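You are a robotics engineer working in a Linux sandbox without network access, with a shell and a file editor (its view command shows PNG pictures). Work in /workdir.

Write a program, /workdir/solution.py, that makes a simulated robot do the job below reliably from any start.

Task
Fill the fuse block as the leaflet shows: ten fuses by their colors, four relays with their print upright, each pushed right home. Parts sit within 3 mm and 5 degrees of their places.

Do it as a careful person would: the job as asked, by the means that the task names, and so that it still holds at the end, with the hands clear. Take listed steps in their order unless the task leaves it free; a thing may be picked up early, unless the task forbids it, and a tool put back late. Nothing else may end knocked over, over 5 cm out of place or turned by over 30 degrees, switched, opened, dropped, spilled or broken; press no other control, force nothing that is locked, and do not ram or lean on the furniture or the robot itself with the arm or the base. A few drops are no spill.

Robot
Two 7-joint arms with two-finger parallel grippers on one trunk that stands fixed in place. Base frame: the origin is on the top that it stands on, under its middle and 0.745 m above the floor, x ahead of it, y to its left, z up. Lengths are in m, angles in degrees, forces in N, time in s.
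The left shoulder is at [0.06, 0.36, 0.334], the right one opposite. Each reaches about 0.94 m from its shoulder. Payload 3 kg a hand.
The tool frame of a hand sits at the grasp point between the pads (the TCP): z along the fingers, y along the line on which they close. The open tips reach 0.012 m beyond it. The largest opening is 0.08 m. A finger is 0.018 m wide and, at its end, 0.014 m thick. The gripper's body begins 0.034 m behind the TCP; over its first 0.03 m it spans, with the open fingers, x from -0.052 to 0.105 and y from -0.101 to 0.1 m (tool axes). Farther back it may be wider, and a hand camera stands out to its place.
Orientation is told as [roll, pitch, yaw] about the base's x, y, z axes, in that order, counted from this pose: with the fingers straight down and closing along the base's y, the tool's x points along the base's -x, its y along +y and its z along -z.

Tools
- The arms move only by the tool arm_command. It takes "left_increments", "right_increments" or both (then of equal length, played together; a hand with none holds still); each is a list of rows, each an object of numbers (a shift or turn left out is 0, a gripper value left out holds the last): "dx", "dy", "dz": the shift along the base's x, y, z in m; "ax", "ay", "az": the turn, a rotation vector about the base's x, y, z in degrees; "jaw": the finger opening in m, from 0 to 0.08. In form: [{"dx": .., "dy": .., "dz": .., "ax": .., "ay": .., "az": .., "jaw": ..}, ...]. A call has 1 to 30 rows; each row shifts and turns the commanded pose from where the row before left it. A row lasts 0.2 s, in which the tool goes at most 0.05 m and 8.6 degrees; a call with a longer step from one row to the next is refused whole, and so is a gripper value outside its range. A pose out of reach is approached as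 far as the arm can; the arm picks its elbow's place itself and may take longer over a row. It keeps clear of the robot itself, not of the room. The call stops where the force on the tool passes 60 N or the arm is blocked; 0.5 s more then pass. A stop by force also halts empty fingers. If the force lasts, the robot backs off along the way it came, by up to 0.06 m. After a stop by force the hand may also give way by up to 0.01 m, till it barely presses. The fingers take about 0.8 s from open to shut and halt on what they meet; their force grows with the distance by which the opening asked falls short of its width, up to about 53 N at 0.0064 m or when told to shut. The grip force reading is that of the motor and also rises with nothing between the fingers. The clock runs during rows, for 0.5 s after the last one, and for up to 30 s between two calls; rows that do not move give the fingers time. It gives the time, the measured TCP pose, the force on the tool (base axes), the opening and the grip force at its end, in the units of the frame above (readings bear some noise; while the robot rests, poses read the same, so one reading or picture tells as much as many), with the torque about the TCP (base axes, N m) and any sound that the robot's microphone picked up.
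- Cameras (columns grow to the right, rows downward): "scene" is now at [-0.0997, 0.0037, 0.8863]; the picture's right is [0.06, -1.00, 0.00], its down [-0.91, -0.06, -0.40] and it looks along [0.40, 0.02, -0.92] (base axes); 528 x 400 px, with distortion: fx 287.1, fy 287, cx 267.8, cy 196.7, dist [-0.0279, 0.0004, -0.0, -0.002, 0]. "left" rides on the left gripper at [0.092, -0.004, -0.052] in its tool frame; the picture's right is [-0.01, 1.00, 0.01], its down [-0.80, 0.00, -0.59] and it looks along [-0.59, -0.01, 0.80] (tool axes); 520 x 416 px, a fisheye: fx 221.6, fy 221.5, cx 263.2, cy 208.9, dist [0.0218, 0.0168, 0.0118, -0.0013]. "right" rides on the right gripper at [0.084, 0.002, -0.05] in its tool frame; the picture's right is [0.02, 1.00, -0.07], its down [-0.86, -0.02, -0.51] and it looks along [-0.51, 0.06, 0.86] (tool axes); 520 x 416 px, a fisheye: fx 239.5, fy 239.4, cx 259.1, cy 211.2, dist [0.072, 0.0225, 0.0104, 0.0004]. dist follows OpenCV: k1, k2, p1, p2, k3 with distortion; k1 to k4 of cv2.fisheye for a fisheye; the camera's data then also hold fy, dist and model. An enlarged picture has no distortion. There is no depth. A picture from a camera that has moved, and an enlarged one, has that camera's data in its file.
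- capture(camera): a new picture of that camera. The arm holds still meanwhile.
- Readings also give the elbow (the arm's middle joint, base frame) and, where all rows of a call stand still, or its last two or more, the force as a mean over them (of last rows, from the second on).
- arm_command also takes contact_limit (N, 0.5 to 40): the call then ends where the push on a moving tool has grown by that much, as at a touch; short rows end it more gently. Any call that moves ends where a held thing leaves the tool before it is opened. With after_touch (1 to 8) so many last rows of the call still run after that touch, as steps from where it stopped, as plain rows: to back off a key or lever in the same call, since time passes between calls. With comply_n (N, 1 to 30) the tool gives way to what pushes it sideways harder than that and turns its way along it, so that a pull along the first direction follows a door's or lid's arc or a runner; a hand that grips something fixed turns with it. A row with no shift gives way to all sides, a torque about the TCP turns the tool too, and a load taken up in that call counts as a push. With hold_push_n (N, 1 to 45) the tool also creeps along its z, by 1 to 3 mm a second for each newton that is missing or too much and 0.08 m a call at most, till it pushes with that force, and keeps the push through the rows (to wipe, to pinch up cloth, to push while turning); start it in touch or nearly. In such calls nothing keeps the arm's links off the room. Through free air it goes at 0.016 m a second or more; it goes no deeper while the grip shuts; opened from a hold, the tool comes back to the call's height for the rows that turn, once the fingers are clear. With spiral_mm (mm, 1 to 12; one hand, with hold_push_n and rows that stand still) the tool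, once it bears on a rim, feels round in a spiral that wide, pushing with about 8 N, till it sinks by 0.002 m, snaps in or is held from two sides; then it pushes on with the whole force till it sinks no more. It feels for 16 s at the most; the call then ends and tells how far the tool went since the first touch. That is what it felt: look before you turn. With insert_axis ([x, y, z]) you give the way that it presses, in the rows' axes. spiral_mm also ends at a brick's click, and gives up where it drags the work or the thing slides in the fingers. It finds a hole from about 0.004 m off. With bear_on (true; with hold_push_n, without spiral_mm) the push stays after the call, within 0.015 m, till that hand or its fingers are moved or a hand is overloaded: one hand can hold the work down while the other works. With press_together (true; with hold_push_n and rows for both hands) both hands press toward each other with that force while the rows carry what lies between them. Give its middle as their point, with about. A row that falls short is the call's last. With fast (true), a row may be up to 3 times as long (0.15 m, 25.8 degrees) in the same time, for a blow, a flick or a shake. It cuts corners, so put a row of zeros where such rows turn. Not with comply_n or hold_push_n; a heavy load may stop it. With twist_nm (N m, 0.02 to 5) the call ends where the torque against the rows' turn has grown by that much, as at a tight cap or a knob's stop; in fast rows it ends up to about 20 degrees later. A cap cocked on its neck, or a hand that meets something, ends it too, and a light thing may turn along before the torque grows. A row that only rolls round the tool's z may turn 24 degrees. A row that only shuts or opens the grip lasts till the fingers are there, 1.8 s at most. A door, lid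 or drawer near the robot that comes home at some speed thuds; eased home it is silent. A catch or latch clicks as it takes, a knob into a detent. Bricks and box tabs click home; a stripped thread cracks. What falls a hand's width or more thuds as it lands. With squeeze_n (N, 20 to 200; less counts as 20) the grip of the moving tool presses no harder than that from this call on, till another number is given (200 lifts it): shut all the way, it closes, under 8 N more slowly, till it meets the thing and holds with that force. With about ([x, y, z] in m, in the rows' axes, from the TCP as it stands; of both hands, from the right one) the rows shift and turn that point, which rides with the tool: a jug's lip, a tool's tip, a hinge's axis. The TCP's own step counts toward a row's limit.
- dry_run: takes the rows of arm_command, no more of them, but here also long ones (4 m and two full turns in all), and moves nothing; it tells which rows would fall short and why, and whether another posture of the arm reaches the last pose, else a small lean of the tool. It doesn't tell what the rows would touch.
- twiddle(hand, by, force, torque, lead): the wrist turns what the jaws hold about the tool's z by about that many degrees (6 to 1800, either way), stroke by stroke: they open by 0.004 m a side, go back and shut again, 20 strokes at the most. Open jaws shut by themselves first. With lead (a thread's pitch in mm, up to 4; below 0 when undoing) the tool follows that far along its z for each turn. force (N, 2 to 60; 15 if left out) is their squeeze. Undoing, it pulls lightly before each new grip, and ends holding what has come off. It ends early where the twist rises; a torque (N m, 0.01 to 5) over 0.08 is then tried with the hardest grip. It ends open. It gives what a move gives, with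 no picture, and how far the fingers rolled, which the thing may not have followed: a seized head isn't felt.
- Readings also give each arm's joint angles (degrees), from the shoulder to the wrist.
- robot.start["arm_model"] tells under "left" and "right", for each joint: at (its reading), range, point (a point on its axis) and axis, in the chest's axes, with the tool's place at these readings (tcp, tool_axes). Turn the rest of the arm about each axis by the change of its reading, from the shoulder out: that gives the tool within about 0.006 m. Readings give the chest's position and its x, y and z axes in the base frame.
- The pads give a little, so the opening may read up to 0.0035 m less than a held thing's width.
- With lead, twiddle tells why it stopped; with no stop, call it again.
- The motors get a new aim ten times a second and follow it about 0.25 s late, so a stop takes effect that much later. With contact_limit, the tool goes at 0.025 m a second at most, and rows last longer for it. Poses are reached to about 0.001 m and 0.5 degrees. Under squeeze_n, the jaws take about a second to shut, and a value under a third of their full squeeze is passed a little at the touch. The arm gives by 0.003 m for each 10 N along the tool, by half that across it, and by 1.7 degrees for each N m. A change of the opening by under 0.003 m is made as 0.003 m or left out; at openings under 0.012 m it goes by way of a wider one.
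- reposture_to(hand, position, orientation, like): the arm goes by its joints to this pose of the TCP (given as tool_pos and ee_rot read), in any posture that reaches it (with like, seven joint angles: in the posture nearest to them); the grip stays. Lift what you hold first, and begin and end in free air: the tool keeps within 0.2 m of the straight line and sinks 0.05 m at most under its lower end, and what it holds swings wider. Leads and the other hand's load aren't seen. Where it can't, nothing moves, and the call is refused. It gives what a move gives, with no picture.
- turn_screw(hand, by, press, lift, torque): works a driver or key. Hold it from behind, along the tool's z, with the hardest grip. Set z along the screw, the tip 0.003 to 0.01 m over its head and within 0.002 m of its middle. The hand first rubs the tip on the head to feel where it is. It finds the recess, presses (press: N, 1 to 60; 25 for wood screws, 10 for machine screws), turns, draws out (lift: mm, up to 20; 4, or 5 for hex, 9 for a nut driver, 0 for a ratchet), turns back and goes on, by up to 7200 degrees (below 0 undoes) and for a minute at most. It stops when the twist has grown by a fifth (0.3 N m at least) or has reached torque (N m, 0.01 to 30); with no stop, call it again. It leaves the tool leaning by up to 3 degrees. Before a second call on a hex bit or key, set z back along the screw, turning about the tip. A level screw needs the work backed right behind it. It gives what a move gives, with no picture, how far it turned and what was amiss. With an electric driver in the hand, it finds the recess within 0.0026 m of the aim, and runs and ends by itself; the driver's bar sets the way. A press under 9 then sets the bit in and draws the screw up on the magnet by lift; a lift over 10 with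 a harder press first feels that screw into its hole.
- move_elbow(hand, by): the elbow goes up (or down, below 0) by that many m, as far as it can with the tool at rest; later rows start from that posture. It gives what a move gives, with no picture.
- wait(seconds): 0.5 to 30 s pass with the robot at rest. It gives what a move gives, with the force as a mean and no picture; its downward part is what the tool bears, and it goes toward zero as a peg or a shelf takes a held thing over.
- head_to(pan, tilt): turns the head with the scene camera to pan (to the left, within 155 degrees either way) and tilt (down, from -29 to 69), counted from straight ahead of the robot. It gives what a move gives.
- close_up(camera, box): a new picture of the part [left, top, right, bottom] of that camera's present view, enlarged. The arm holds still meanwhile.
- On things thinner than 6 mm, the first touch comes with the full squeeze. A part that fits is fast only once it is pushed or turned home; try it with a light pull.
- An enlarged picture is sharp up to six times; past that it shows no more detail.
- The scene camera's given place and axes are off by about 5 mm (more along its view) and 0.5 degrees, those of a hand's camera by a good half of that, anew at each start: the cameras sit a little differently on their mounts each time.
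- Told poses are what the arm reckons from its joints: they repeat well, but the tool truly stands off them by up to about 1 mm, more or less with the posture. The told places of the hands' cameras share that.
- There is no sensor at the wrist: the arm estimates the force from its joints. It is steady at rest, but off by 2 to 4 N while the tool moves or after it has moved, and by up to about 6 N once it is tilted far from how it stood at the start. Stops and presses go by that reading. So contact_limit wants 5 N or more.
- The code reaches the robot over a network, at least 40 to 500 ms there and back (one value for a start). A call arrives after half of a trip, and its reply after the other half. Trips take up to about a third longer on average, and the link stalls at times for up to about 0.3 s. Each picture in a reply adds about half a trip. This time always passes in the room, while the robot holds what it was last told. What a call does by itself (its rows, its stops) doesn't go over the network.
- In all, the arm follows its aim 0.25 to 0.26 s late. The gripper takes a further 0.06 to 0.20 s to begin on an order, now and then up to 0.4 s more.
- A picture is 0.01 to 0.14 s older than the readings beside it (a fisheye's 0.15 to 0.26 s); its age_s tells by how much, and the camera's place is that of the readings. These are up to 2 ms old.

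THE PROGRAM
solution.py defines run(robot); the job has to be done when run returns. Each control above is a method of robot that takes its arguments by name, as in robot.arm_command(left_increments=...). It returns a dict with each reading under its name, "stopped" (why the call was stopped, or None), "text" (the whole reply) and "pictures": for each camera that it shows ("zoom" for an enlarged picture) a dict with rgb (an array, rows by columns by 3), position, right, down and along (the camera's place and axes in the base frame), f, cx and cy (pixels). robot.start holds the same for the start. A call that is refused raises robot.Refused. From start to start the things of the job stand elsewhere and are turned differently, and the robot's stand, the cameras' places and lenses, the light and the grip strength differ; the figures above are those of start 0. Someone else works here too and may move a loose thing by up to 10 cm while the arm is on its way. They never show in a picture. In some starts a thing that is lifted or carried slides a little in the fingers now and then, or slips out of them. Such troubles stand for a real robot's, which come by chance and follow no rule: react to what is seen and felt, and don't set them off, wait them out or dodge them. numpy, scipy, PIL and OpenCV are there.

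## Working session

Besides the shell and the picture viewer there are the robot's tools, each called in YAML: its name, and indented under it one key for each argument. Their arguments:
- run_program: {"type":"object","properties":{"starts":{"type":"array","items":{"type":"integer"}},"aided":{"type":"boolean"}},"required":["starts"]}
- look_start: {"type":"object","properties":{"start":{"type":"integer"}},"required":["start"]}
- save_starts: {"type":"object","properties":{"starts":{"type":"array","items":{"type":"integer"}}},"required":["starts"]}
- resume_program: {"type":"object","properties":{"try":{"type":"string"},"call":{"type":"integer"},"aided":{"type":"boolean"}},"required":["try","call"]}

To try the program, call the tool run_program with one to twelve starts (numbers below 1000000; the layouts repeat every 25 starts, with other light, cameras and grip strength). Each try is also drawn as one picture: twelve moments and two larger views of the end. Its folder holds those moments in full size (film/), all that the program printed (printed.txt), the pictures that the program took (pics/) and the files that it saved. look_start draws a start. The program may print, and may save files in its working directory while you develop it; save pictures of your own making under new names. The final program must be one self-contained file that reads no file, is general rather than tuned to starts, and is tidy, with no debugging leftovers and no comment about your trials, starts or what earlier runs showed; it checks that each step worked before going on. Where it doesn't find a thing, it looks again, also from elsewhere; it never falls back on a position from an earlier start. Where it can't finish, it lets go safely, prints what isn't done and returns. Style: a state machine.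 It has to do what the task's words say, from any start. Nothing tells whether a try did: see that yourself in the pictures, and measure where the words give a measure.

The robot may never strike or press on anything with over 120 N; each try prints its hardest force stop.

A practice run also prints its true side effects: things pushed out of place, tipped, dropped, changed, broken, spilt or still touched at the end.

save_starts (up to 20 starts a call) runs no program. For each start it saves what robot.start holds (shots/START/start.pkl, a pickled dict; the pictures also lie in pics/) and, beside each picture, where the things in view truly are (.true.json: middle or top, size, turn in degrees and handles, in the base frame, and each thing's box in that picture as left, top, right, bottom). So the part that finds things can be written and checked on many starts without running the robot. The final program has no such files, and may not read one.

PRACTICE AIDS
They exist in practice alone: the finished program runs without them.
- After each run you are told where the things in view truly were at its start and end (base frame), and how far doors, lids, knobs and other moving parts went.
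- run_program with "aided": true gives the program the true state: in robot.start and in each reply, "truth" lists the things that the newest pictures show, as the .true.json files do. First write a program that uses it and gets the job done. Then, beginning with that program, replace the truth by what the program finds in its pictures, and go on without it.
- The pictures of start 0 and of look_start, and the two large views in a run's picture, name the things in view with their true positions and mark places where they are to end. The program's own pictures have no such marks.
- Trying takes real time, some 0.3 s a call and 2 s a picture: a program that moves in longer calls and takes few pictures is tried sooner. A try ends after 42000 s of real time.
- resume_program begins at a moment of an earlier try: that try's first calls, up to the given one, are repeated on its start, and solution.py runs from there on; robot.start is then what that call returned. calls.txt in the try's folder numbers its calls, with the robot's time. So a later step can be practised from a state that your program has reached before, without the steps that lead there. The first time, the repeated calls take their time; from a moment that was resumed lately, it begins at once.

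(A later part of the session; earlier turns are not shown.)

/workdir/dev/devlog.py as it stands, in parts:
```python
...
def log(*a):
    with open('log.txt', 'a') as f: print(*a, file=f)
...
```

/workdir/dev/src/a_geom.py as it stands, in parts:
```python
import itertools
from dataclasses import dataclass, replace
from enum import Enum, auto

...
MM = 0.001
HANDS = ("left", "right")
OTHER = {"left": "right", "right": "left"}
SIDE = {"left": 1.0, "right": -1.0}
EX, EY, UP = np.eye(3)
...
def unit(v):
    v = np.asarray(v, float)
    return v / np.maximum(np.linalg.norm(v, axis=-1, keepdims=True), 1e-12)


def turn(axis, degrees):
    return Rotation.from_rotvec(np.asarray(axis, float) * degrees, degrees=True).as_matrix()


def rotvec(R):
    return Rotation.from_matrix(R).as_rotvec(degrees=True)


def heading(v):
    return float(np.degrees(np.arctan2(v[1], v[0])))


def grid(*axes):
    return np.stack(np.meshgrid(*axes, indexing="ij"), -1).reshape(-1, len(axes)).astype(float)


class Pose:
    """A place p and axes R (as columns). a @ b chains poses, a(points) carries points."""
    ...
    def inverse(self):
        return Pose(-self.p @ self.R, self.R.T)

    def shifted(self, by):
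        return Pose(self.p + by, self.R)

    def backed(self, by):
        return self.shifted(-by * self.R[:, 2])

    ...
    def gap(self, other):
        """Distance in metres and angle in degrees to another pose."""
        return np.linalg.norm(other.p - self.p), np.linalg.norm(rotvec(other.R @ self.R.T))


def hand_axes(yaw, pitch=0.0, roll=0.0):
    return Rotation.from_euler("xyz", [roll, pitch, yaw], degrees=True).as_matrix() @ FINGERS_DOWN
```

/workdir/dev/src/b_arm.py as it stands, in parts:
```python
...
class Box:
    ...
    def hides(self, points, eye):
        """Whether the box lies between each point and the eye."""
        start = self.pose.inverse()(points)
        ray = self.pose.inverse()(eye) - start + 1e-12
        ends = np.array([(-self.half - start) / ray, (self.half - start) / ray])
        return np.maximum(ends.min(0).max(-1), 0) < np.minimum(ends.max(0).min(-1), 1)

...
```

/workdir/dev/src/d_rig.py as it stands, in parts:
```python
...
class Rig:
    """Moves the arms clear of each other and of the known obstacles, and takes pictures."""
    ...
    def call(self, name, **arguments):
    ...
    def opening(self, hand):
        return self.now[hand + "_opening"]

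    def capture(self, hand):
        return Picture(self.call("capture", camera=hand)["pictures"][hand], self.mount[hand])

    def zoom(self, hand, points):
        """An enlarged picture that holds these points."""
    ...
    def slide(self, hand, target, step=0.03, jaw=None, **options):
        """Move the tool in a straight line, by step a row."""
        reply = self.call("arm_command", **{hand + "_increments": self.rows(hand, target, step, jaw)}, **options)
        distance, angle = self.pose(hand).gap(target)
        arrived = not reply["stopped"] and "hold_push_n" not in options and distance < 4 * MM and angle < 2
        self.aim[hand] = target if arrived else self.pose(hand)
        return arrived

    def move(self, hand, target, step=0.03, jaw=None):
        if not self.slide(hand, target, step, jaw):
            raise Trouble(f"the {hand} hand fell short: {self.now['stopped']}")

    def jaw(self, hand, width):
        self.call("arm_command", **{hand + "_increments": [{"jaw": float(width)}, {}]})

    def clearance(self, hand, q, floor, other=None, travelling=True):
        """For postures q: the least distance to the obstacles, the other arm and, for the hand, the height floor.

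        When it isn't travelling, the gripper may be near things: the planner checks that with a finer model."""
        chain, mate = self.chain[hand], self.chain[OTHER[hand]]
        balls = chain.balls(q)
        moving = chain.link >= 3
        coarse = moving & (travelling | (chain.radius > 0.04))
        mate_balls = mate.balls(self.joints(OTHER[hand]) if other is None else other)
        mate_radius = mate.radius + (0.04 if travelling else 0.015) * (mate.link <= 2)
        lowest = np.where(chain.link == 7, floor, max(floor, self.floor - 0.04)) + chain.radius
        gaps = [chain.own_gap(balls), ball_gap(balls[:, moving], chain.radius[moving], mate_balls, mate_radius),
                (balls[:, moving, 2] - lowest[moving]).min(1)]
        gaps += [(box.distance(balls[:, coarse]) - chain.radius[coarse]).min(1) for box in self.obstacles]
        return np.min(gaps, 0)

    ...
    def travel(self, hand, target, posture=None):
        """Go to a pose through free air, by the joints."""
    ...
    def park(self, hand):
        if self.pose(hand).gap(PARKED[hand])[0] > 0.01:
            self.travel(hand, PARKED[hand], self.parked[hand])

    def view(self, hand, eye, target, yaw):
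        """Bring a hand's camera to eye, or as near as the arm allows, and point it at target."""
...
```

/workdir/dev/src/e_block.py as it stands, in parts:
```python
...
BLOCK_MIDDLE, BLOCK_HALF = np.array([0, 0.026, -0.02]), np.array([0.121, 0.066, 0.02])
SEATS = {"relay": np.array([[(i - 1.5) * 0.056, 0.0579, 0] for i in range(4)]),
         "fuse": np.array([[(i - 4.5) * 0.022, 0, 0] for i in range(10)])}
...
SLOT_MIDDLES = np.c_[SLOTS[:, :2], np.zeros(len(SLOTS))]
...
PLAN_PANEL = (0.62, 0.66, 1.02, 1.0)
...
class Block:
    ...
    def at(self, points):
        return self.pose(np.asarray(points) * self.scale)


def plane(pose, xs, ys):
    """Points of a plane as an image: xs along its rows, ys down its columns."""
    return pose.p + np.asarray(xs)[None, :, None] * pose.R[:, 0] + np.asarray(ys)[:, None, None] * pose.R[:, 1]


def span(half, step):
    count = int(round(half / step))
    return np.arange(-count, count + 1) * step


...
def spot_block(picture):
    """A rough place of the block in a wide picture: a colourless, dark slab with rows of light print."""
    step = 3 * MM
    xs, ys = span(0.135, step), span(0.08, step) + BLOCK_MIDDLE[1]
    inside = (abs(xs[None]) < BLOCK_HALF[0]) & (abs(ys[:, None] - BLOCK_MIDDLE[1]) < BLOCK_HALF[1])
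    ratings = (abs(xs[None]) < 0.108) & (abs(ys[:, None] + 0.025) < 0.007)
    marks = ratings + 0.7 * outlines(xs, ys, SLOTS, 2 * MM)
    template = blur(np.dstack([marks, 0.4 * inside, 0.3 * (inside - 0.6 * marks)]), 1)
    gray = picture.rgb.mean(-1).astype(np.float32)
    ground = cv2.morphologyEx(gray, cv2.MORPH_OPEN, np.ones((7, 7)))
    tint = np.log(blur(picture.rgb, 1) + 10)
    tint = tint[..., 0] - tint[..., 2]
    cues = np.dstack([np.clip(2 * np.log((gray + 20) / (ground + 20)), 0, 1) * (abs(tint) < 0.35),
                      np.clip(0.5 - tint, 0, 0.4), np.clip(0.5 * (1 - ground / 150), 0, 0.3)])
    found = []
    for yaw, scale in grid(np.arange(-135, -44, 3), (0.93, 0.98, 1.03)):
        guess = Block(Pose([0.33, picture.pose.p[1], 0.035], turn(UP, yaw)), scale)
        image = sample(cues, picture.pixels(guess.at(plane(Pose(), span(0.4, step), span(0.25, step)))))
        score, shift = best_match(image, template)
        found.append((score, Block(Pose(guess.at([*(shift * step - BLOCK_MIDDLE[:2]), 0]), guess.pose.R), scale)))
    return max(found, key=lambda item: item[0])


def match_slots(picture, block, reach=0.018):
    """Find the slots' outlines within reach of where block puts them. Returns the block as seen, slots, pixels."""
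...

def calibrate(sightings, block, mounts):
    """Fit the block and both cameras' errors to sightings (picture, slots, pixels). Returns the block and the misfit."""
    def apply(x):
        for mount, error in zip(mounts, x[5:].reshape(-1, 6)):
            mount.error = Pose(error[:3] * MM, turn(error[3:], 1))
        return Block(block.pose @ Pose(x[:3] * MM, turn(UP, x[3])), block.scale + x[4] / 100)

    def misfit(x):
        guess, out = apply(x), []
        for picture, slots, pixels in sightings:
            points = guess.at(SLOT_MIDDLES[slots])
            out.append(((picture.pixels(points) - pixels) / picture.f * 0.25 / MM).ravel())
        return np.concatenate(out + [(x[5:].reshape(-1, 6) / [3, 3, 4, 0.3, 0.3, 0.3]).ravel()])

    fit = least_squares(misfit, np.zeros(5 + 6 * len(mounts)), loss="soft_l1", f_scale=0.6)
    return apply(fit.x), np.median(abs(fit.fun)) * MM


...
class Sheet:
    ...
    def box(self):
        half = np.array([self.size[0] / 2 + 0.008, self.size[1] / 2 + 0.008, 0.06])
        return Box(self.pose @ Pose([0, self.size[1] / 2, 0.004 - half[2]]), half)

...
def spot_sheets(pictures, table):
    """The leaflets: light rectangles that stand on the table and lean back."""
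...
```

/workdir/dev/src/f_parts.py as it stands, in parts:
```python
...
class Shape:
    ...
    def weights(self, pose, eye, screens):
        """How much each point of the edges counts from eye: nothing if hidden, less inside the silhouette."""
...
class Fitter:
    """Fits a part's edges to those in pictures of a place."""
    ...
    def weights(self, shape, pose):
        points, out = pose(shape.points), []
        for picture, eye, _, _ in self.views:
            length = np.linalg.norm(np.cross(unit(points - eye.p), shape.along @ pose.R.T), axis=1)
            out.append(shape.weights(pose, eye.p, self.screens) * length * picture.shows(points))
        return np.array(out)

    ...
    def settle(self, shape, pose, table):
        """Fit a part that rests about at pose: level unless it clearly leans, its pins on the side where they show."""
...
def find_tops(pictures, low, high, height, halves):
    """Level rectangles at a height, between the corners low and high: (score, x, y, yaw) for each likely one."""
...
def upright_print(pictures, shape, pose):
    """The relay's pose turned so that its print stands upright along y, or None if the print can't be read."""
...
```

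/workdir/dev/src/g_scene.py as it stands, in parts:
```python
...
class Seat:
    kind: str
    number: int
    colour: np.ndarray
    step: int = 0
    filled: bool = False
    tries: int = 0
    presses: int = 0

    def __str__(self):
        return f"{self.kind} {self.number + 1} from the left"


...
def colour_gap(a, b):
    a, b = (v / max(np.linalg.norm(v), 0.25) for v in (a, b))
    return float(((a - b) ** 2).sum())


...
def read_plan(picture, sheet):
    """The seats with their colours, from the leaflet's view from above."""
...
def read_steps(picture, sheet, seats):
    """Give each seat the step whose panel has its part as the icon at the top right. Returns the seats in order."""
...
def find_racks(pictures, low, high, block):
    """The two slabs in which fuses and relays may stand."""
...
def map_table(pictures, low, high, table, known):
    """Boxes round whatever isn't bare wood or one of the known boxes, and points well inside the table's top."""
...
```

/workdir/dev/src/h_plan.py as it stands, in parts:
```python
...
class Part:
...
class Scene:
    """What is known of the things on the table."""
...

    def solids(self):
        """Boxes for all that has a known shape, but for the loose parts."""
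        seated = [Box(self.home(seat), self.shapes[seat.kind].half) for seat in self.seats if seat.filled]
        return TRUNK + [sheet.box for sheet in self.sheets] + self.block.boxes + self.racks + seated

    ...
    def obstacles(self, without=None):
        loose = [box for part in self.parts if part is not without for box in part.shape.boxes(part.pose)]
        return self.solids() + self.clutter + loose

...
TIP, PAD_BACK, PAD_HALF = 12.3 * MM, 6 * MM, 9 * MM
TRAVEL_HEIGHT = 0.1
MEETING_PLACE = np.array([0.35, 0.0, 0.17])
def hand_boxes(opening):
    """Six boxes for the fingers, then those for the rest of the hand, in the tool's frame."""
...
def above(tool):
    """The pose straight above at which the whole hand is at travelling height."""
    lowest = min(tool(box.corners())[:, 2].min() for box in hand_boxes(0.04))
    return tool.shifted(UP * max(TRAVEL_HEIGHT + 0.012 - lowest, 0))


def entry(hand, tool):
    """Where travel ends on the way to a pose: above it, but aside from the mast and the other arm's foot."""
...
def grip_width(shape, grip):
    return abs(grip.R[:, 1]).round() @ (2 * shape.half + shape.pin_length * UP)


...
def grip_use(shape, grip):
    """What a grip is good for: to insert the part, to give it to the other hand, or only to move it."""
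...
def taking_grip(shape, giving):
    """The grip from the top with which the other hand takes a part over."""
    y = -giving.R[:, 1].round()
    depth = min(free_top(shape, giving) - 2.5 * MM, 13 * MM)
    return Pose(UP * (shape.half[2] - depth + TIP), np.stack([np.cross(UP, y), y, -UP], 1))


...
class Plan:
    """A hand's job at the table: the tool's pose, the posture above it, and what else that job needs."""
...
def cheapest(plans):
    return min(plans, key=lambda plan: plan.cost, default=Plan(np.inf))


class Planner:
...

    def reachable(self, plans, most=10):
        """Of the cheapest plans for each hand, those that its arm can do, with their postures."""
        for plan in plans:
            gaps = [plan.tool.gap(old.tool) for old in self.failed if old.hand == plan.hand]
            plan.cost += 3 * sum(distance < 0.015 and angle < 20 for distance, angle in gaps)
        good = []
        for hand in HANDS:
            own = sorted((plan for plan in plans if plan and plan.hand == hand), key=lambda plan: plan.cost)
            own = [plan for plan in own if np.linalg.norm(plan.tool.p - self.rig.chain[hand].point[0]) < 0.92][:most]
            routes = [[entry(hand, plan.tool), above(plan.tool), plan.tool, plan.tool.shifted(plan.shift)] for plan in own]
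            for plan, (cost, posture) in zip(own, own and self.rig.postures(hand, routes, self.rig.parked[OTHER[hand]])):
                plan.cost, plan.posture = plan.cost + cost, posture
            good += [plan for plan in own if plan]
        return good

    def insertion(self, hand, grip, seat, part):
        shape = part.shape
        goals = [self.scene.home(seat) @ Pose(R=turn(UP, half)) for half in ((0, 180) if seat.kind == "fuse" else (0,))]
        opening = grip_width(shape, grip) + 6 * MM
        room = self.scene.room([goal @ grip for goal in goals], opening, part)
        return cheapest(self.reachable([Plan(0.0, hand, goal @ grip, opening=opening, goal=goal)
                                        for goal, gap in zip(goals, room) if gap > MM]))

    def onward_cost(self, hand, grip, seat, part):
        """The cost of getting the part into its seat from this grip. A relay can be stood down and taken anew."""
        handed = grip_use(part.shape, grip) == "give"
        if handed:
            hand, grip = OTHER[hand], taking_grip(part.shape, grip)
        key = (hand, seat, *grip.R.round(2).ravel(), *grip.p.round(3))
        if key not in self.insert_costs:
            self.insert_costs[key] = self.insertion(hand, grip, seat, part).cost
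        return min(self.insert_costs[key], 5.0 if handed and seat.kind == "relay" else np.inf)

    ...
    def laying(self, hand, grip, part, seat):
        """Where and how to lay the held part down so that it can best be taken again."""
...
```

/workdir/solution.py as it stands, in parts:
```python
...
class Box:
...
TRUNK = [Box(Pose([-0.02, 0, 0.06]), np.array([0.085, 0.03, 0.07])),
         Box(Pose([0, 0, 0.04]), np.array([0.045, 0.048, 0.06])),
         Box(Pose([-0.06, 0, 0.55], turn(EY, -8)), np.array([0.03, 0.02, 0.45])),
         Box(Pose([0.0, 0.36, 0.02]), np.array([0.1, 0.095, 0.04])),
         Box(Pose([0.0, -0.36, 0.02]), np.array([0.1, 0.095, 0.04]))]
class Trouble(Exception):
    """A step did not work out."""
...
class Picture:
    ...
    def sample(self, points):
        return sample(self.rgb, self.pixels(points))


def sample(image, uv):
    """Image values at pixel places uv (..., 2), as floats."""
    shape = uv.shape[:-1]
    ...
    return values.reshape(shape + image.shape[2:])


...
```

```bash
cd /workdir/dev; cat > src/i_eyes.py <<'E'


# ---------------------------------------------------------------- looking at the table

def wall(x):
    return Box(Pose([x + 0.5, 0, 0.5]), np.array([0.5, 2, 1]))


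def orbit(centre, azimuth, tilt, distance):
    return centre + turn(UP, azimuth) @ turn(EY, tilt) @ UP * distance


class Eyes:
    """Takes the hand cameras round the table and keeps the scene up to date."""

    def __init__(self, rig, scene):
        self.rig, self.scene = rig, scene

    def close_up(self, hand, centre, reach):
        across = (self.rig.pose(hand) @ self.rig.mount[hand].told).R.T[:2]
        return self.rig.zoom(hand, centre + reach * np.vstack([across, -across]))

    def views_of(self, centre, azimuths=(), reach=0.075, distance=0.22):
        """Close pictures from above and from two sides; the azimuths given are tried first."""
        hand = "right" if centre[1] < 0 else "left"
        self.rig.park(OTHER[hand])
        yaw = heading(centre - self.rig.chain[hand].point[0])
        screens, pictures = self.scene.screens(centre), []
        sides = [*azimuths, *(yaw + np.array([100, -140, -60, 40, 160]))]
        for azimuth, tilt in [(0, 0)] + [(azimuth, tilt) for tilt in (33, 18) for azimuth in sides]:
            eye = orbit(centre, azimuth, tilt, distance)
            known = any(np.linalg.norm(eye - picture.pose.p) < 0.5 * distance * tilt / 33 for picture in pictures)
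            if len(pictures) < 3 and not known and not any(box.hides(centre, eye) for box in screens):
                with suppress(NoWay):
                    self.rig.view(hand, eye, centre, yaw)
                    pictures.append(self.close_up(hand, centre, reach))
        return pictures

    def study(self, shape, pose):
        """Look closely at what may be a part. Returns the part, or None."""
        pictures = self.views_of(pose.p, [heading(pose.R[:, 2])] if shape.name == "relay" else [])
        fitter = Fitter(pictures, pose.p, screens=self.scene.screens(pose.p))
        if not fitter.views:
            return None
        pose = fitter.settle(shape, pose, self.scene.block.table)
        upright = shape.name == "relay" and upright_print(pictures, shape, pose)
        part = Part(shape, upright or pose, fitter.score(shape, pose), fitter.colour(shape, pose), bool(upright))
        log('STUDY', shape.name, pose.p.round(4), pose.R[:, 2].round(2), 'score %.2f hue %.0f sat %.2f' % (part.score, heading(part.colour), np.linalg.norm(part.colour)), bool(upright), len(pictures))  # DEV
        return part if part.score > 0.36 else None

    def sweep(self, shift):
        """Overlapping pictures of the table round the block; shift varies the places from which they are taken."""
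        middle, pictures = self.scene.block.pose.p[1], []
        for index, y in enumerate(middle + np.arange(-0.39, 0.53, 0.13) + 0.04 * ((shift + 1) % 3 - 1)):
            hand, x = "right" if y < -0.05 else "left", (0.42, 0.27)[(index + shift) % 2]
            with suppress(NoWay):
                self.rig.park(OTHER[hand])
                self.rig.view(hand, np.array([x, np.clip(y, middle - 0.3, 0.5), 0.45]), np.array([max(x, 0.36), y, 0]), 0)
                for ahead in (0.17, 0.43):
                    pictures.append(self.rig.zoom(hand, np.array([ahead, y, 0]) + 0.2 * np.array([EX, -EX, EY, -EY])))
        if len(pictures) < 6:
            raise Trouble("the table can't be seen")
        return pictures

    def candidates(self, pictures, low, high, rests):
        """Likely loose parts as (shape, pose), for rests given as (kind, axes, height of the top in mm)."""
        scene, found = self.scene, []
        for kind, axes, top in rests:
            shape = scene.shapes[kind]
            half, height = abs(axes) @ shape.half, scene.block.table + top * MM * scene.block.scale
            for score, x, y, yaw in find_tops(pictures, low, high, height, half[:2] - 0.2 * MM):
                found.append((score, shape, Pose([x, y, height - half[2]], turn(UP, yaw) @ axes)))
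        fits, solids = [], scene.solids()
        for _, shape, pose in sorted(found, key=lambda item: -item[0]):
            if len(fits) < 70 and min(box.distance(pose.p) for box in solids) > 0 and not any(
                    score > 0.5 and np.linalg.norm(pose.p - other.p) < 0.01 for score, _, other in fits):
                fitter = Fitter(pictures, pose.p, screens=scene.screens(pose.p))
                if fitter.views:
                    pose = fitter.settle(shape, pose, scene.block.table)
                    fits.append((fitter.score(shape, pose), shape, pose))
        kept = []
        for score, shape, pose in sorted(fits, key=lambda item: -item[0]):
            clear = min(box.distance(pose.p) for box in solids) > 2 * MM
            if score > 0.33 and clear and all(np.linalg.norm(pose.p - other.p) > 0.014 for _, other in kept):
                kept.append((shape, pose))
                log('CAND', shape.name, pose.p.round(3), '%.2f' % score)  # DEV
        return kept

    def survey(self, attempt):
        """Find the racks, the loose parts and the clutter. Later attempts also look for parts in odd places."""
        scene, pictures = self.scene, self.sweep(attempt)
        low, high = np.array([[-0.04, -0.5], [0.64, 0.65]]) + [0, scene.block.pose.p[1]]
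        scene.racks = find_racks(pictures, low, high, scene.block)
        lying, standing, on_end = turn(EY, 90), np.eye(3), turn(EX, 90)
        rests = [("fuse", lying, 8.9), ("fuse", standing, 39.6), ("relay", lying, 28), ("relay", standing, 45),
                 ("relay", standing, 37)]
        if attempt:
            rests += [("fuse", lying, top) for top in range(15, 76, 6)] + [("relay", lying, top) for top in range(51, 88, 6)]
            rests += [("fuse", axes, top) for axes in (standing, on_end) for top in (22, 29, 47, 62, 70)]
        parts = []
        for shape, pose in sorted(self.candidates(pictures, low, high, rests), key=lambda item: -item[1].p[1]):
            same = [part for part in scene.parts if part.shape is shape and np.linalg.norm(part.pose.p - pose.p) < 2 * MM
                    and part.pose.R[:, 2] @ pose.R[:, 2] > 0.995]
            parts.append(same[0] if same else self.study(shape, pose))
        scene.parts = []
        for part in sorted(filter(None, parts), key=lambda part: -part.score):
            if all(np.linalg.norm(part.pose.p - other.pose.p) > 0.014 for other in scene.parts):
                scene.parts.append(part)
        scene.clutter = []
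        scene.clutter, scene.spots = map_table(pictures, low, high, scene.block.table, scene.obstacles())

    def confirm(self, hand, part):
        """From above a part: check that it still lies there, and set its place as this hand sees it."""
        shape, pose = part.shape, part.pose
        fitter = Fitter([self.close_up(hand, pose.p, 0.07)], pose.p, screens=self.scene.screens(pose.p))
        if fitter.views and fitter.weights(shape, pose).sum() > 15:
            pose = fitter.fit(shape, pose, (1, 1, 0, 0, 0, 1))
            log('CONFIRM %.2f' % fitter.score(shape, pose), ((pose.p - part.pose.p) / MM).round(1))  # DEV
            if fitter.score(shape, pose) < 0.25 or pose.gap(part.pose)[0] > 4 * MM:
                return False
            part.pose = pose
        return True

    def grip_seen(self, hand, shape, grip, pictures):
        """The grip as pictures of the held part show it."""
        tool = self.rig.pose(hand)
        guess = tool @ grip.inverse()
        fingers = [Box(tool @ box.pose, box.half) for box in hand_boxes(grip_width(shape, grip) + 2 * MM)[:6]]
        fitter = Fitter(pictures, guess.p, 0.05, fingers)
        fits = [fitter.fit(shape, guess, (shift, 0.5, shift, 0.4, tilt, 0.4), tool.R, levels, 200)
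                for shift, tilt, levels in ((0.7, 1.5, (1, 1, 2, 2, 2)), (2, 6, (0, 0, 1, 1, 2, 2, 2)),
                                            (5, 15, (0, 0, 0, 0, 1, 1, 1, 2, 2, 2)))]
        best = max(fits, key=lambda fit: fitter.score(shape, fit) - 0.01 * np.hypot(*np.divide(fit.gap(guess), (MM, 3))))
        for fit in fits: log('  GRIP %.2f' % fitter.score(shape, fit), ((fit.p - guess.p) @ tool.R / MM).round(1), (rotvec(fit.R @ guess.R.T) @ tool.R).round(1), '*' * (fit is best))  # DEV
        if fitter.score(shape, best) < 0.25:
            raise Trouble(f"the {shape.name} doesn't show between the fingers")
        return best.inverse() @ tool

    def standing_out(self, seat, pictures):
        """How far the part in a seat stands above its home, or None if none shows there."""
        shape, home = self.scene.shapes[seat.kind], self.scene.home(seat)
        fitter = Fitter(pictures, home.p, screens=self.scene.screens(home.p))
        if not fitter.views:
            raise Trouble(f"{seat} can't be seen")
        fits = [fitter.fit(shape, home.shifted(rise * MM * UP), (0.5, 0.5, 1.5, 0, 0, 0.5), which=shape.on_body) for rise in (0, 4, 9)]
        best = max(fits, key=lambda fit: fitter.score(shape, fit, which=shape.on_body))
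        log('SEAT', seat, '%.2f' % fitter.score(shape, best, which=shape.on_body), ((best.p - home.p) / MM).round(1))  # DEV
        return best.p[2] - home.p[2] if fitter.score(shape, best, which=shape.on_body) > 0.25 else None
E
cat > src/j_job.py <<'E'


# ---------------------------------------------------------------- the job

class State(Enum):
    FIND_LEAFLETS = auto()
    FIND_BLOCK = auto()
    READ_LEAFLET = auto()
    SURVEY = auto()
    CHOOSE = auto()
    DRAG = auto()
    PICK = auto()
    LAY = auto()
    HAND_OVER = auto()
    INSERT = auto()
    PRESS = auto()
    INSPECT = auto()
    RECOVER = auto()
    FINISH = auto()
    END = auto()


MOST_LOOKS, MOST_TRIES, MOST_PRESSES, MOST_TROUBLES = 4, 12, 3, 60


class Job:
    """The state machine. Each state is the method of that name, and returns the next state."""

    def __init__(self, robot):
        self.rig = Rig(robot)
        self.sheets = []
        self.scene = self.eyes = self.planner = None
        self.seat = self.part = self.plan = self.holder = self.grip = None
        self.only_moving = False
        self.looks = self.troubles = 0

    def run(self):
        state = State.FIND_LEAFLETS
        while state is not State.END:
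            log('==', state.name, self.seat or '')  # DEV
            try:
                state = getattr(self, state.name.lower())()
            except Trouble as trouble:
                print(f"{state.name}: {trouble}")
                log('TROUBLE', state.name, trouble)  # DEV
                state = self.after_trouble(state)

    def after_trouble(self, state):
        self.troubles += 1
        if state in (State.FIND_LEAFLETS, State.FIND_BLOCK, State.READ_LEAFLET):
            self.looks += 1
            return state if self.looks < 2 * MOST_LOOKS else State.FINISH
        return State.RECOVER if self.troubles < MOST_TROUBLES else State.FINISH

    def find_leaflets(self):
        """Look ahead from near the robot. The leaflets, and the wall behind them, bound the room to work in."""
        rig, pictures = self.rig, []
        for hand in HANDS:
            raised = rig.pose(hand).shifted(UP * (0.38 - rig.pose(hand).p[2]))
            rig.slide(hand, raised)
            rig.slide(hand, raised.shifted(EX * min(0, 0.44 - raised.p[0])))
        rig.obstacles, rig.floor = TRUNK + [wall(0.56), Box(Pose([0.85, 0, 0.14]), np.array([0.37, 1.5, 0.16]))], 0.2
        for hand in HANDS:
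            rig.park(OTHER[hand])
            rig.travel(hand, Pose([0.4, SIDE[hand] * (0.2, 0.3, 0.12)[self.looks % 3], 0.42], hand_axes(0, -25)))
            pictures.append(rig.capture(hand))
        self.sheets = sorted(spot_sheets(pictures, -0.005), key=lambda sheet: sheet.pose.p[1])
        if len(self.sheets) < (2 if self.looks < 2 else 1):
            raise Trouble("the leaflets weren't found")
        back = max(sheet.pose.p[0] for sheet in self.sheets) + 0.15
        rig.obstacles, rig.floor = TRUNK + [sheet.box for sheet in self.sheets] + [wall(back)], TRAVEL_HEIGHT
        self.looks = 0
        return State.FIND_BLOCK

    def find_block(self):
        """Find the block, and calibrate both cameras on its slots."""
        rig, sightings = self.rig, []
        places = [sheet.pose.p[1] + shift for sheet in self.sheets for shift in (-0.05, -0.2, 0.1)]
        eye = np.array([0.38, places[self.looks % len(places)], 0.45])
        rig.park("left")
        rig.view("right", eye, eye - UP, 0)
        block = spot_block(rig.capture("right"))
        picture = rig.zoom("right", block.at(BLOCK_MIDDLE * [1, 1, 0] + grid((-0.19, 0.19), (-0.13, 0.13), [0])))
        block, slots, _ = match_slots(picture, block, 0.07)
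        if len(slots) < 10:
            raise Trouble("the block wasn't found")
        for hand in ("right", "left"):
            rig.park(OTHER[hand])
            centre, whites = block.at(SLOT_MIDDLES.mean(0)), []
            for azimuth, tilt, yaw, distance in ((90, 40, 0, 0.2), (-90, 40, 0, 0.2), (0, 0, 0, 0.42),
                                                 (180, 25, 90, 0.2), (180, 15, 160, 0.25)):
                with suppress(NoWay):
                    rig.view(hand, orbit(centre, azimuth, tilt, distance), centre, -SIDE[hand] * yaw)
                    picture = rig.zoom(hand, block.at(SLOT_MIDDLES * 1.15))
                    _, slots, pixels = match_slots(picture, block)
                    if len(slots) >= 20:
                        sightings.append((picture, slots, pixels))
                        whites.append(white_of_print(picture, block))
            if len(whites) < 2:
                raise Trouble(f"the {hand} camera doesn't make out the block's slots")
            rig.mount[hand].white = np.mean(whites, 0)
            block, misfit = calibrate(sightings, block, list(rig.mount.values()))
            log('CAL', len(whites), block.pose.p.round(4), block.table, block.scale, misfit, [(m.error.p.round(4), rotvec(m.error.R).round(2)) for m in rig.mount.values()])  # DEV
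            if misfit > MM:
                raise Trouble("the views of the block don't agree")
        self.scene = Scene(block, self.sheets)
        self.eyes, self.planner, self.looks = Eyes(rig, self.scene), Planner(rig, self.scene), 0
        return State.READ_LEAFLET

    def read_leaflet(self):
        rig = self.rig
        sheets = sorted(self.sheets, key=lambda sheet: abs(sheet.pose.p[1] - self.scene.block.pose.p[1]))
        sheet = sheets[self.looks // 3 % len(sheets)]
        hand = "right" if sheet.pose.p[1] < 0 else "left"
        eye = sheet.part(0, 0, 1, 1).mean(0) + 0.36 * unit(sheet.pose.R @ [(0, 0.3, -0.3)[self.looks % 3], 0, 1] + 0.3 * UP)
        rig.park(OTHER[hand])
        rig.view(hand, eye, sheet.part(0, 0, 1, 0.4).mean(0), heading(sheet.pose.R[:, 0]) + 90)
        seats = read_plan(rig.zoom(hand, sheet.part(*PLAN_PANEL)), sheet)
        self.scene.seats, self.looks = read_steps(rig.zoom(hand, sheet.part(0, 0, 1.05, 1)), sheet, seats), 0
        log('SEATS', [(str(s)[:8], s.step) for s in self.scene.seats])  # DEV
        return State.SURVEY

    def survey(self):
        self.eyes.survey(self.looks)
        self.looks += 1
        if len(self.scene.matches()) < sum(not seat.filled for seat in self.scene.seats) and self.looks < MOST_LOOKS:
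            return State.SURVEY
        self.looks = 0
        return State.CHOOSE

    def choose(self):
        """Take the next seat in the leaflet's order, and find a way to get its part."""
        matches = self.scene.matches()
        self.seat = next((seat for seat in self.scene.seats if seat in matches and seat.tries < MOST_TRIES), None)
        if not self.seat:
            return State.INSPECT
        self.seat.tries += 1
        wanted = self.part = matches[self.seat]
        self.plan, self.only_moving = self.planner.pick(wanted, wanted.pose, self.seat), False
        if self.plan.cost < 3 or self.plan.cost < self.planner.pick(wanted, wanted.pose).cost + 2.5:
            return State.PICK
        self.only_moving = True
        for part in sorted(self.scene.parts, key=lambda part: part.pose.gap(wanted.pose)[0]):
            if part.pose.gap(wanted.pose)[0] < 0.08:
                self.part, self.plan = part, self.planner.pick(part, part.pose)
                if self.plan.cost < 8:
                    return State.PICK
                if drag := self.planner.drag(part, self.scene.seat_for(part)):
                    self.plan = drag
                    return State.DRAG
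                if self.plan:
                    return State.PICK
        self.seat.tries += 3
        raise Trouble(f"there is no way to get the part for {self.seat}")

    def go_above(self, plan):
        self.rig.park(OTHER[plan.hand])
        self.rig.travel(plan.hand, entry(plan.hand, plan.tool), plan.posture)
        self.rig.move(plan.hand, above(plan.tool), jaw=None if self.holder else plan.opening)

    def go_to_part(self):
        """Go above the chosen part and check that it is still there. Returns the plan's tool pose, corrected."""
        planned = self.part.pose
        self.planner.failed.append(self.plan)
        self.go_above(self.plan)
        if not self.eyes.confirm(self.plan.hand, self.part):
            self.scene.parts.remove(self.part)
            raise Trouble(f"the {self.part.shape.name} isn't where it was seen")
        return self.part.pose @ planned.inverse() @ self.plan.tool

    def lower(self, hand, tool, careful=0.045):
        """Go straight down, the last part by feel. Returns how far short of the pose the hand stopped."""
        if self.rig.pose(hand).p[2] > tool.p[2] + careful:
            self.rig.move(hand, tool.shifted(careful * UP), 0.02)
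        self.rig.slide(hand, tool, 4 * MM, contact_limit=9)
        return self.rig.pose(hand).p[2] - tool.p[2]

    def rise(self, hand):
        pose = self.rig.aim[hand]
        self.rig.move(hand, above(pose), 0.015)
        if entry(hand, pose).gap(above(pose))[0] > MM:
            self.rig.move(hand, entry(hand, pose))

    def holds(self, hand, grip):
        return abs(self.rig.opening(hand) + MM - grip_width(self.part.shape, grip)) < 3.5 * MM

    def look_again(self, pose):
        """After a part was moved to about pose: see how it lies now."""
        self.planner.failed.clear()
        part = self.eyes.study(self.part.shape, pose)
        if not part or part.score < 0.45:
            return State.SURVEY
        self.scene.parts.append(part)
        return State.CHOOSE

    def drag(self):
        rig, hand = self.rig, self.plan.hand
        tool = self.go_to_part()
        if not 1.5 * MM < self.lower(hand, tool.shifted(-6 * MM * UP)) < 9 * MM:
            raise Trouble(f"the fingertips didn't land on the {self.part.shape.name}")
        self.scene.parts.remove(self.part)
        rig.slide(hand, rig.aim[hand].shifted(self.plan.shift), 3 * MM, hold_push_n=8, insert_axis=[0, 0, -1])
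        self.rise(hand)
        return self.look_again(self.plan.goal)

    def pick(self):
        rig, hand, grip = self.rig, self.plan.hand, self.plan.grip
        tool = self.go_to_part()
        if self.lower(hand, tool) > 1.5 * MM:
            raise Trouble("the hand met something on its way down")
        rig.jaw(hand, 0)
        self.aim_seat = self.scene.seat_for(self.part)
        self.scene.parts.remove(self.part)
        if not self.holds(hand, grip):
            raise Trouble(f"the fingers missed the {self.part.shape.name}")
        self.holder, self.grip = hand, grip
        self.rise(hand)
        self.look_at_grip()
        return State.LAY if self.only_moving else self.onward()

    def onward(self):
        return {"insert": State.INSERT, "give": State.HAND_OVER, "move": State.LAY}[grip_use(self.part.shape, self.grip)]

    def look_at_grip(self, hands=None):
        """See how the part sits in the fingers, and which way up its print is."""
        part, tool = self.part, self.rig.pose(self.holder)
        if not self.holds(self.holder, self.grip):
            raise Trouble(f"the {part.shape.name} has left the fingers")
        middle = (tool @ self.grip.inverse()).backed(5 * MM).p
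        pictures = [self.eyes.close_up(hand, middle, 0.045) for hand in hands or [self.holder]]
        self.grip = self.eyes.grip_seen(self.holder, part.shape, self.grip, pictures)
        if part.shape.name == "relay" and (upright := upright_print(pictures, part.shape, tool @ self.grip.inverse())):
            self.grip, part.print_read = upright.inverse() @ tool, True

    def lay(self):
        hand = self.holder
        plan = self.planner.laying(hand, self.grip, self.part, self.aim_seat)
        if not plan:
            raise Trouble(f"there is no place to lay the {self.part.shape.name}")
        self.planner.failed.append(plan)
        self.go_above(plan)
        if self.lower(hand, plan.tool, 0.035) > 7 * MM:
            raise Trouble("something lies where the part was to go")
        self.rig.jaw(hand, plan.opening)
        self.holder = None
        self.rise(hand)
        return self.look_again(plan.goal)

    def hand_over(self):
        """The other hand takes the part by its top. The hands meet in a V."""
        rig, shape, giver, taker = self.rig, self.part.shape, self.holder, OTHER[self.holder]
        lean = 45 + np.degrees(np.arcsin(np.clip(self.grip.R[2, 2], -1, 1))) / 2
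        meeting = Pose(MEETING_PLACE, hand_axes(-90 * SIDE[taker], -lean))
        rig.travel(giver, meeting @ taking_grip(shape, self.grip).inverse() @ self.grip)
        rig.travel(taker, meeting.backed(0.09))
        rig.move(taker, meeting.backed(0.035), jaw=0.045)
        self.look_at_grip(HANDS)
        if grip_use(shape, self.grip) != "give":
            raise Trouble(f"the {shape.name} has slid in the fingers")
        grip = taking_grip(shape, self.grip)
        tool = rig.pose(giver) @ self.grip.inverse() @ grip
        rig.move(taker, tool.backed(0.02), 0.01)
        rig.slide(taker, tool, 4 * MM, contact_limit=10)
        if rig.pose(taker).gap(tool)[0] > 3 * MM:
            raise Trouble("the hands met too soon")
        rig.jaw(taker, 0)
        if not self.holds(taker, grip):
            raise Trouble(f"the {taker} hand missed the {shape.name}")
        self.holder, self.grip = taker, grip
        rig.jaw(giver, 0.045)
        rig.move(giver, rig.aim[giver].backed(0.09))
        return State.INSERT

    def insert(self):
        rig, hand, part = self.rig, self.holder, self.part
        plan = self.planner.insertion(hand, self.grip, self.seat, part)
        if not plan or (part.shape.name == "relay" and not part.print_read):
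            return State.LAY
        self.go_above(plan)
        pins = part.shape.pin_length
        for _ in range(3):
            rig.move(hand, (plan.goal @ self.grip).shifted((pins + 0.03) * UP), 0.015)
            self.look_at_grip()
            if grip_use(part.shape, self.grip) != "insert":
                raise Trouble(f"the {part.shape.name} has slid in the fingers")
            tool = plan.goal @ self.grip
            if self.lower(hand, tool.shifted((pins + 2 * MM) * UP)) > 2 * MM:
                raise Trouble(f"something is in the way over {self.seat}")
            rig.slide(hand, rig.aim[hand], hold_push_n=45, spiral_mm=4, insert_axis=[0, 0, -1])
            if not rig.snapped() and rig.pose(hand).p[2] - tool.p[2] < pins - 4 * MM:
                rig.push(hand)
            log('INSERTED', rig.snapped(), ((rig.pose(hand).p - tool.p) @ tool.R / MM).round(1))  # DEV
            if rig.snapped() or rig.pose(hand).p[2] - tool.p[2] < pins / 2:
                break
        else:
            raise Trouble(f"the {part.shape.name} won't go into its seat")
        snapped = rig.snapped()
        rig.jaw(hand, plan.opening)
        self.holder, self.seat.filled = None, True
        self.planner.forget()
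        self.rise(hand)
        return State.CHOOSE if snapped else State.PRESS

    def press(self):
        """Press a part right home with the shut fingertips."""
        self.seat.presses += 1
        plan = self.planner.pressing(self.seat)
        if not plan:
            raise Trouble(f"{self.seat} can't be reached")
        self.go_above(plan)
        self.lower(plan.hand, plan.tool)
        self.rig.push(plan.hand)
        self.rise(plan.hand)
        return State.INSPECT

    def inspect(self):
        """Look whether each part that was put in is there and right home."""
        scene, proud = self.scene, []
        for side in (-1, 1):
            seats = [seat for seat in scene.seats if seat.filled and SEATS[seat.kind][seat.number][0] * side > 0]
            pictures = self.eyes.views_of(scene.block.at([0.056 * side, 0.028, 0.03]), reach=0.09) if seats else []
            for seat in seats:
                height = self.eyes.standing_out(seat, pictures)
                seat.filled, seat.home = height is not None, height is not None and height < 1.5 * MM
                if not seat.filled:
                    raise Trouble(f"{seat} isn't in its seat")
                if not seat.home and seat.presses < MOST_PRESSES:
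                    proud.append(seat)
        if proud:
            self.seat = proud[0]
            return State.PRESS
        return State.CHOOSE if any(seat.tries < MOST_TRIES for seat in scene.matches()) else State.FINISH

    def recover(self):
        """Get both hands up and apart. A part that is still held is laid down; then the table is looked over anew."""
        rig = self.rig
        if self.holder and not self.holds(self.holder, self.grip):
            self.holder = None
        for hand in sorted(HANDS, key=lambda hand: hand == self.holder):
            rig.aim[hand] = rig.pose(hand)
            if hand != self.holder and rig.now[hand + "_finger_force"] > 10:
                rig.jaw(hand, min(rig.opening(hand) + 8 * MM, 0.08))
            if hand != self.holder and rig.pose(hand).gap(rig.pose(OTHER[hand]))[0] < 0.1:
                rig.move(hand, rig.aim[hand].backed(0.07))
            self.rise(hand)
        return State.LAY if self.holder else State.SURVEY

    def finish(self):
        """Let go, clear the hands and tell what isn't done."""
        rig = self.rig
        with suppress(Trouble):
            if self.holder:
                self.lower(self.holder, Pose([*rig.pose(self.holder).p[:2], 0], rig.pose(self.holder).R), 0.12)
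                rig.jaw(self.holder, 0.05)
        for hand in HANDS:
            with suppress(Trouble):
                self.rise(hand)
                rig.park(hand)
        if not self.scene or not self.scene.seats:
            print("Not done: nothing was put in, as the block or its leaflet wasn't made out.")
        elif missing := [str(seat) for seat in self.scene.seats if not seat.home]:
            print("Not done:", "; ".join(missing))
        else:
            print("Done: all fuses and relays are right home.")
        return State.END


def run(robot):
    Job(robot).run()
E
python - <<'E'
s=open('src/a_geom.py').read()
s=s.replace("import itertools\n","import itertools\nfrom contextlib import suppress\n")
open('src/a_geom.py','w').write(s)
s=open('src/j_job.py').read()
s=s.replace("self.seat = self.part = self.plan","self.seat = self.aim_seat = self.part = self.plan")
open('src/j_job.py','w').write(s)
s=open('src/g_scene.py').read()
s=s.replace("    filled: bool = False\n","    filled: bool = False\n    home: bool = False\n")
open('src/g_scene.py','w').write(s)
s=open('src/e_block.py').read()
s=s.replace("    return max(found, key=lambda item: item[0])\n","    return max(found, key=lambda item: item[0])[1]\n")
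s=s.replace('''def calibrate(''','''def white_of_print(picture, block):
    """The camera's colour cast, from the ratings that are printed in white on the block."""
    strip = picture.sample(block.at(plane(Pose(), span(0.108, 0.5 * MM), span(0.008, 0.5 * MM) - 0.025))).reshape(-1, 3)
    colour = strip[strip.max(1) <= max(245, np.median(strip.max(1)))].mean(0)
    return colour / colour.mean()


def calibrate(''')
open('src/e_block.py','w').write(s)
s=open('src/d_rig.py').read()
s=s.replace('''    def clearance(''','''    def push(self, hand):
        """Press straight down, firmly."""
        self.call("arm_command", **{hand + "_increments": [{}] * 12}, hold_push_n=45, insert_axis=[0, 0, -1])
        self.aim[hand] = self.pose(hand)

    def snapped(self):
        """Whether a part was heard going home in the last move."""
        return any(line.startswith("heard") and ("snap" in line or "click" in line) for line in self.now["text"].splitlines())

    def clearance(''')
open('src/d_rig.py','w').write(s)
s=open('src/h_plan.py').read()
s=s.replace('''    def solids(self):''','''    def matches(self):
        """For each empty seat the loose part of its colour, as far as there is one."""
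        seats = [seat for seat in self.seats if not seat.filled]
        costs = np.array([[colour_gap(seat.colour, part.colour) + 0.5 * max(0, 0.5 - part.score)
                           + 9 * (seat.kind != part.shape.name) for part in self.parts] for seat in seats])
        costs = np.minimum(costs.reshape(len(seats), len(self.parts)), 0.6)
        return {seats[i]: self.parts[j] for i, j in zip(*linear_sum_assignment(costs)) if costs[i, j] < 0.6}

    def seat_for(self, part):
        return next((seat for seat, match in self.matches().items() if match is part), None)

    def solids(self):''')
s=s.replace('''    def reachable(self''','''    def forget(self):
        self.failed.clear()
        self.insert_costs.clear()

    def reachable(self''')
s=s.replace('''    def onward_cost(''','''    def pressing(self, seat):
        top = self.scene.home(seat).shifted(UP * (self.scene.shapes[seat.kind].half[2] + TIP))
        return cheapest(self.reachable([Plan(0.0, hand, top @ Pose(R=hand_axes(yaw))) for hand in HANDS for yaw in (0, 180)]))

    def onward_cost(''')
open('src/h_plan.py','w').write(s)
E
cat > build.sh <<'E'
#!/bin/sh
# dev build (with logging) or "final"
cd /workdir/dev
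if [ "$1" = final ]; then cat src/*.py | grep -v '# DEV$' > ../solution.py; else cat src/*.py devlog.py $1 > ../solution.py; fi
python -m py_compile ../solution.py
E
chmod +x build.sh; ./build.sh
```

```text
(no output)
```

run_program:
  starts: [7,0]
  aided: true

```text
start 7: the program ran to its end; ended at 3986 s after 2633 calls; force stops 0; side effects: none; picture: runs/014_start7/film.png
truly, at the start (base frame, m): maxi fuse middle [0.344, 0.237, 0.004], turned -61.0 degrees; maxi fuse middle [0.239, 0.212, 0.004], turned -97.0 degrees; maxi fuse middle [0.121, -0.008, 0.004], turned -7.0 degrees; maxi fuse middle [0.232, 0.135, 0.004], turned 82.0 degrees; maxi fuse middle [0.291, 0.04, 0.021], turned 179.0 degrees; maxi fuse middle [0.414, 0.196, 0.004], turned 131.0 degrees; maxi fuse middle [0.355, 0.086, 0.021], turned -1.0 degrees; maxi fuse middle [0.354, 0.039, 0.021], turned -176.0 degrees; maxi fuse middle [0.354, 0.063, 0.021], turned 179.0 degrees; maxi fuse middle [0.355, 0.11, 0.021], turned 179.0 degrees; cube relay middle [0.176, -0.15, 0.013], turned 14.0 degrees; cube relay middle [0.22, -0.383, 0.024], turned 54.0 degrees; cube relay middle [0.438, -0.251, 0.013], turned 133.0 degrees; cube relay middle [0.303, -0.278, 0.013], turned 77.0 degrees; leaflet middle [0.588, -0.07, 0.127], turned -94.0 degrees; rusty thermostat middle [0.412, 0.32, 0.032], turned -121.0 degrees
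truly, at the end (base frame, m): maxi fuse middle [0.301, -0.048, 0.042], turned 176.0 degrees; maxi fuse middle [0.291, -0.194, 0.042], turned 176.0 degrees; maxi fuse middle [0.297, -0.11, 0.042], turned 176.0 degrees; maxi fuse middle [0.192, 0.039, 0.004], turned 90.0 degrees; maxi fuse middle [0.294, -0.152, 0.042], turned 176.0 degrees; maxi fuse middle [0.303, -0.027, 0.042], turned 176.0 degrees; maxi fuse middle [0.292, -0.173, 0.042], turned -4.0 degrees; maxi fuse middle [0.295, -0.131, 0.042], turned 176.0 degrees; maxi fuse middle [0.289, -0.215, 0.042], turned 176.0 degrees; maxi fuse middle [0.3, -0.069, 0.042], turned 176.0 degrees; cube relay middle [0.349, -0.151, 0.045], turned -4.0 degrees; cube relay middle [0.22, -0.383, 0.024], turned 54.0 degrees; cube relay middle [0.345, -0.205, 0.045], turned -4.0 degrees; cube relay middle [0.353, -0.098, 0.045], turned -4.0 degrees; scrap dish middle [0.358, 0.713, 0.015], turned -131.0 degrees; carrier gasket middle [0.468, 0.635, 0.003], turned -129.0 degrees
ing moved
PICK: reposture_to was refused: it found no way there; nothing moved
PICK: reposture_to was refused: it found no way there; nothing moved
PICK: the left hand fell short: None
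PICK: reposture_to was refused: it found no way there; nothing moved
PICK: reposture_to was refused: it found no way there; nothing moved
INSERT: reposture_to was refused: it found no way there; nothing moved
INSERT: reposture_to was refused: it found no way there; nothing moved
HAND_OVER: reposture_to was refused: it found no way there; nothing moved
HAND_OVER: reposture_to was refused: it found no way there; nothing moved
HAND_OVER: reposture_to was refused: it found no way there; nothing moved
HAND_OVER: reposture_to was refused: it found no way there; nothing moved
HAND_OVER: reposture_to was refused: it found no way there; nothing moved
HAND_OVER: reposture_to was refused: it found no way there; nothing moved
HAND_OVER: reposture_to was refused: it found no way there; nothing moved
HAND_OVER: reposture_to was refused: it found no way there; nothing moved
HAND_OVER: reposture_to was refused: it found no way there; nothing moved
PICK: the right hand fell short: stopped in row 8 (right hand): the held thing left the tool; the commanded pose is now the measured one
LAY: the right arm stopped on its way: stopped (right hand): the held thing left the tool; the commanded pose is now the measured one
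INSERT: the right hand fell short: None
INSERT: the left hand fell short: None
HAND_OVER: reposture_to was refused: it found no way there; nothing moved
HAND_OVER: reposture_to was refused: it found no way there; nothing moved
HAND_OVER: reposture_to was refused: it found no way there; nothing moved
HAND_OVER: reposture_to was refused: it found no way there; nothing moved
HAND_OVER: reposture_to was refused: it found no way there; nothing moved
HAND_OVER: reposture_to was refused: it found no way there; nothing moved
HAND_OVER: reposture_to was refused: it found no way there; nothing moved
HAND_OVER: reposture_to was refused: it found no way there; nothing moved
HAND_OVER: reposture_to was refused: it found no way there; nothing moved
HAND_OVER: reposture_to was refused: it found no way there; nothing moved
HAND_OVER: reposture_to was refused: it found no way there; nothing moved
HAND_OVER: reposture_to was refused: it found no way there; nothing moved
INSERT: the left hand fell short: None
PRESS: the left hand fell short: None
Not done: relay 1 from the left; fuse 4 from the left

start 0: the program ran to its end; ended at 2403 s after 1636 calls; force stops 3, the hardest at 62 N; side effects: none; picture: runs/014_start0/film.png
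truly, at the start (base frame, m): maxi fuse middle [0.182, 0.205, 0.0], turned 93.0 degrees; maxi fuse middle [0.22, 0.262, 0.0], turned 90.0 degrees; maxi fuse middle [0.142, 0.126, 0.0], turned -161.0 degrees; maxi fuse middle [0.299, 0.153, 0.018], turned 7.0 degrees; maxi fuse middle [0.205, 0.061, 0.0], turned -72.0 degrees; maxi fuse middle [0.283, 0.233, 0.0], turned -81.0 degrees; maxi fuse middle [0.319, 0.286, 0.0], turned 160.0 degrees; maxi fuse middle [0.236, 0.12, 0.018], turned -168.0 degrees; maxi fuse middle [0.347, 0.155, 0.0], turned 96.0 degrees; maxi fuse middle [0.351, 0.116, 0.0], turned 168.0 degrees; cube relay middle [0.274, -0.216, 0.009], turned 150.0 degrees; cube relay middle [0.27, -0.334, 0.021], turned 81.0 degrees; cube relay middle [0.463, -0.249, 0.009], turned -156.0 degrees; cube relay middle [0.385, -0.251, 0.009], turned 160.0 degrees; leaflet middle [0.535, 0.082, 0.132], turned -95.0 degrees; outlet nut middle [0.364, 0.338, 0.001], turned -105.0 degrees
truly, at the end (base frame, m): maxi fuse middle [0.274, -0.061, 0.04], turned -173.0 degrees; maxi fuse middle [0.285, -0.149, 0.04], turned -173.0 degrees; maxi fuse middle [0.266, 0.005, 0.04], turned -173.0 degrees; maxi fuse middle [0.279, -0.105, 0.04], turned 7.0 degrees; maxi fuse middle [0.271, -0.039, 0.04], turned -173.0 degrees; maxi fuse middle [0.282, -0.127, 0.041], turned -173.0 degrees; maxi fuse middle [0.263, 0.028, 0.04], turned -173.0 degrees; maxi fuse middle [0.277, -0.083, 0.04], turned -173.0 degrees; maxi fuse middle [0.287, -0.171, 0.04], turned -173.0 degrees; maxi fuse middle [0.269, -0.017, 0.04], turned -173.0 degrees; cube relay middle [0.337, -0.093, 0.044], turned 7.0 degrees; cube relay middle [0.323, 0.019, 0.043], turned 8.0 degrees; cube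 relay middle [0.343, -0.149, 0.043], turned 7.0 degrees; cube relay middle [0.33, -0.036, 0.043], turned 7.0 degrees; water outlet middle [0.343, 0.592, 0.02], turned -60.0 degrees; leaflet middle [0.534, 0.584, 0.132], turned -83.0 degrees
PICK: reposture_to was refused: it found no way there; nothing moved
PICK: reposture_to was refused: it found no way there; nothing moved
INSERT: reposture_to was refused: it found no way there; nothing moved
DRAG: the left hand fell short: None
INSERT: reposture_to was refused: it found no way there; nothing moved
INSERT: the left hand fell short: None
INSERT: reposture_to was refused: it found no way there; nothing moved
LAY: reposture_to was refused: it found no way there; nothing moved
DRAG: the right hand fell short: None
PRESS: the right hand fell short: stopped in row 2 (right hand): the force on the tool passed its limit at 60 N (the readings are from after the stop); the commanded pose is now the measured one
PRESS: the right hand fell short: stopped in row 2 (right hand): the force on the tool passed its limit at 60 N (the readings are from after the stop); the commanded pose is now the measured one
Done: all fuses and relays are right home.
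```

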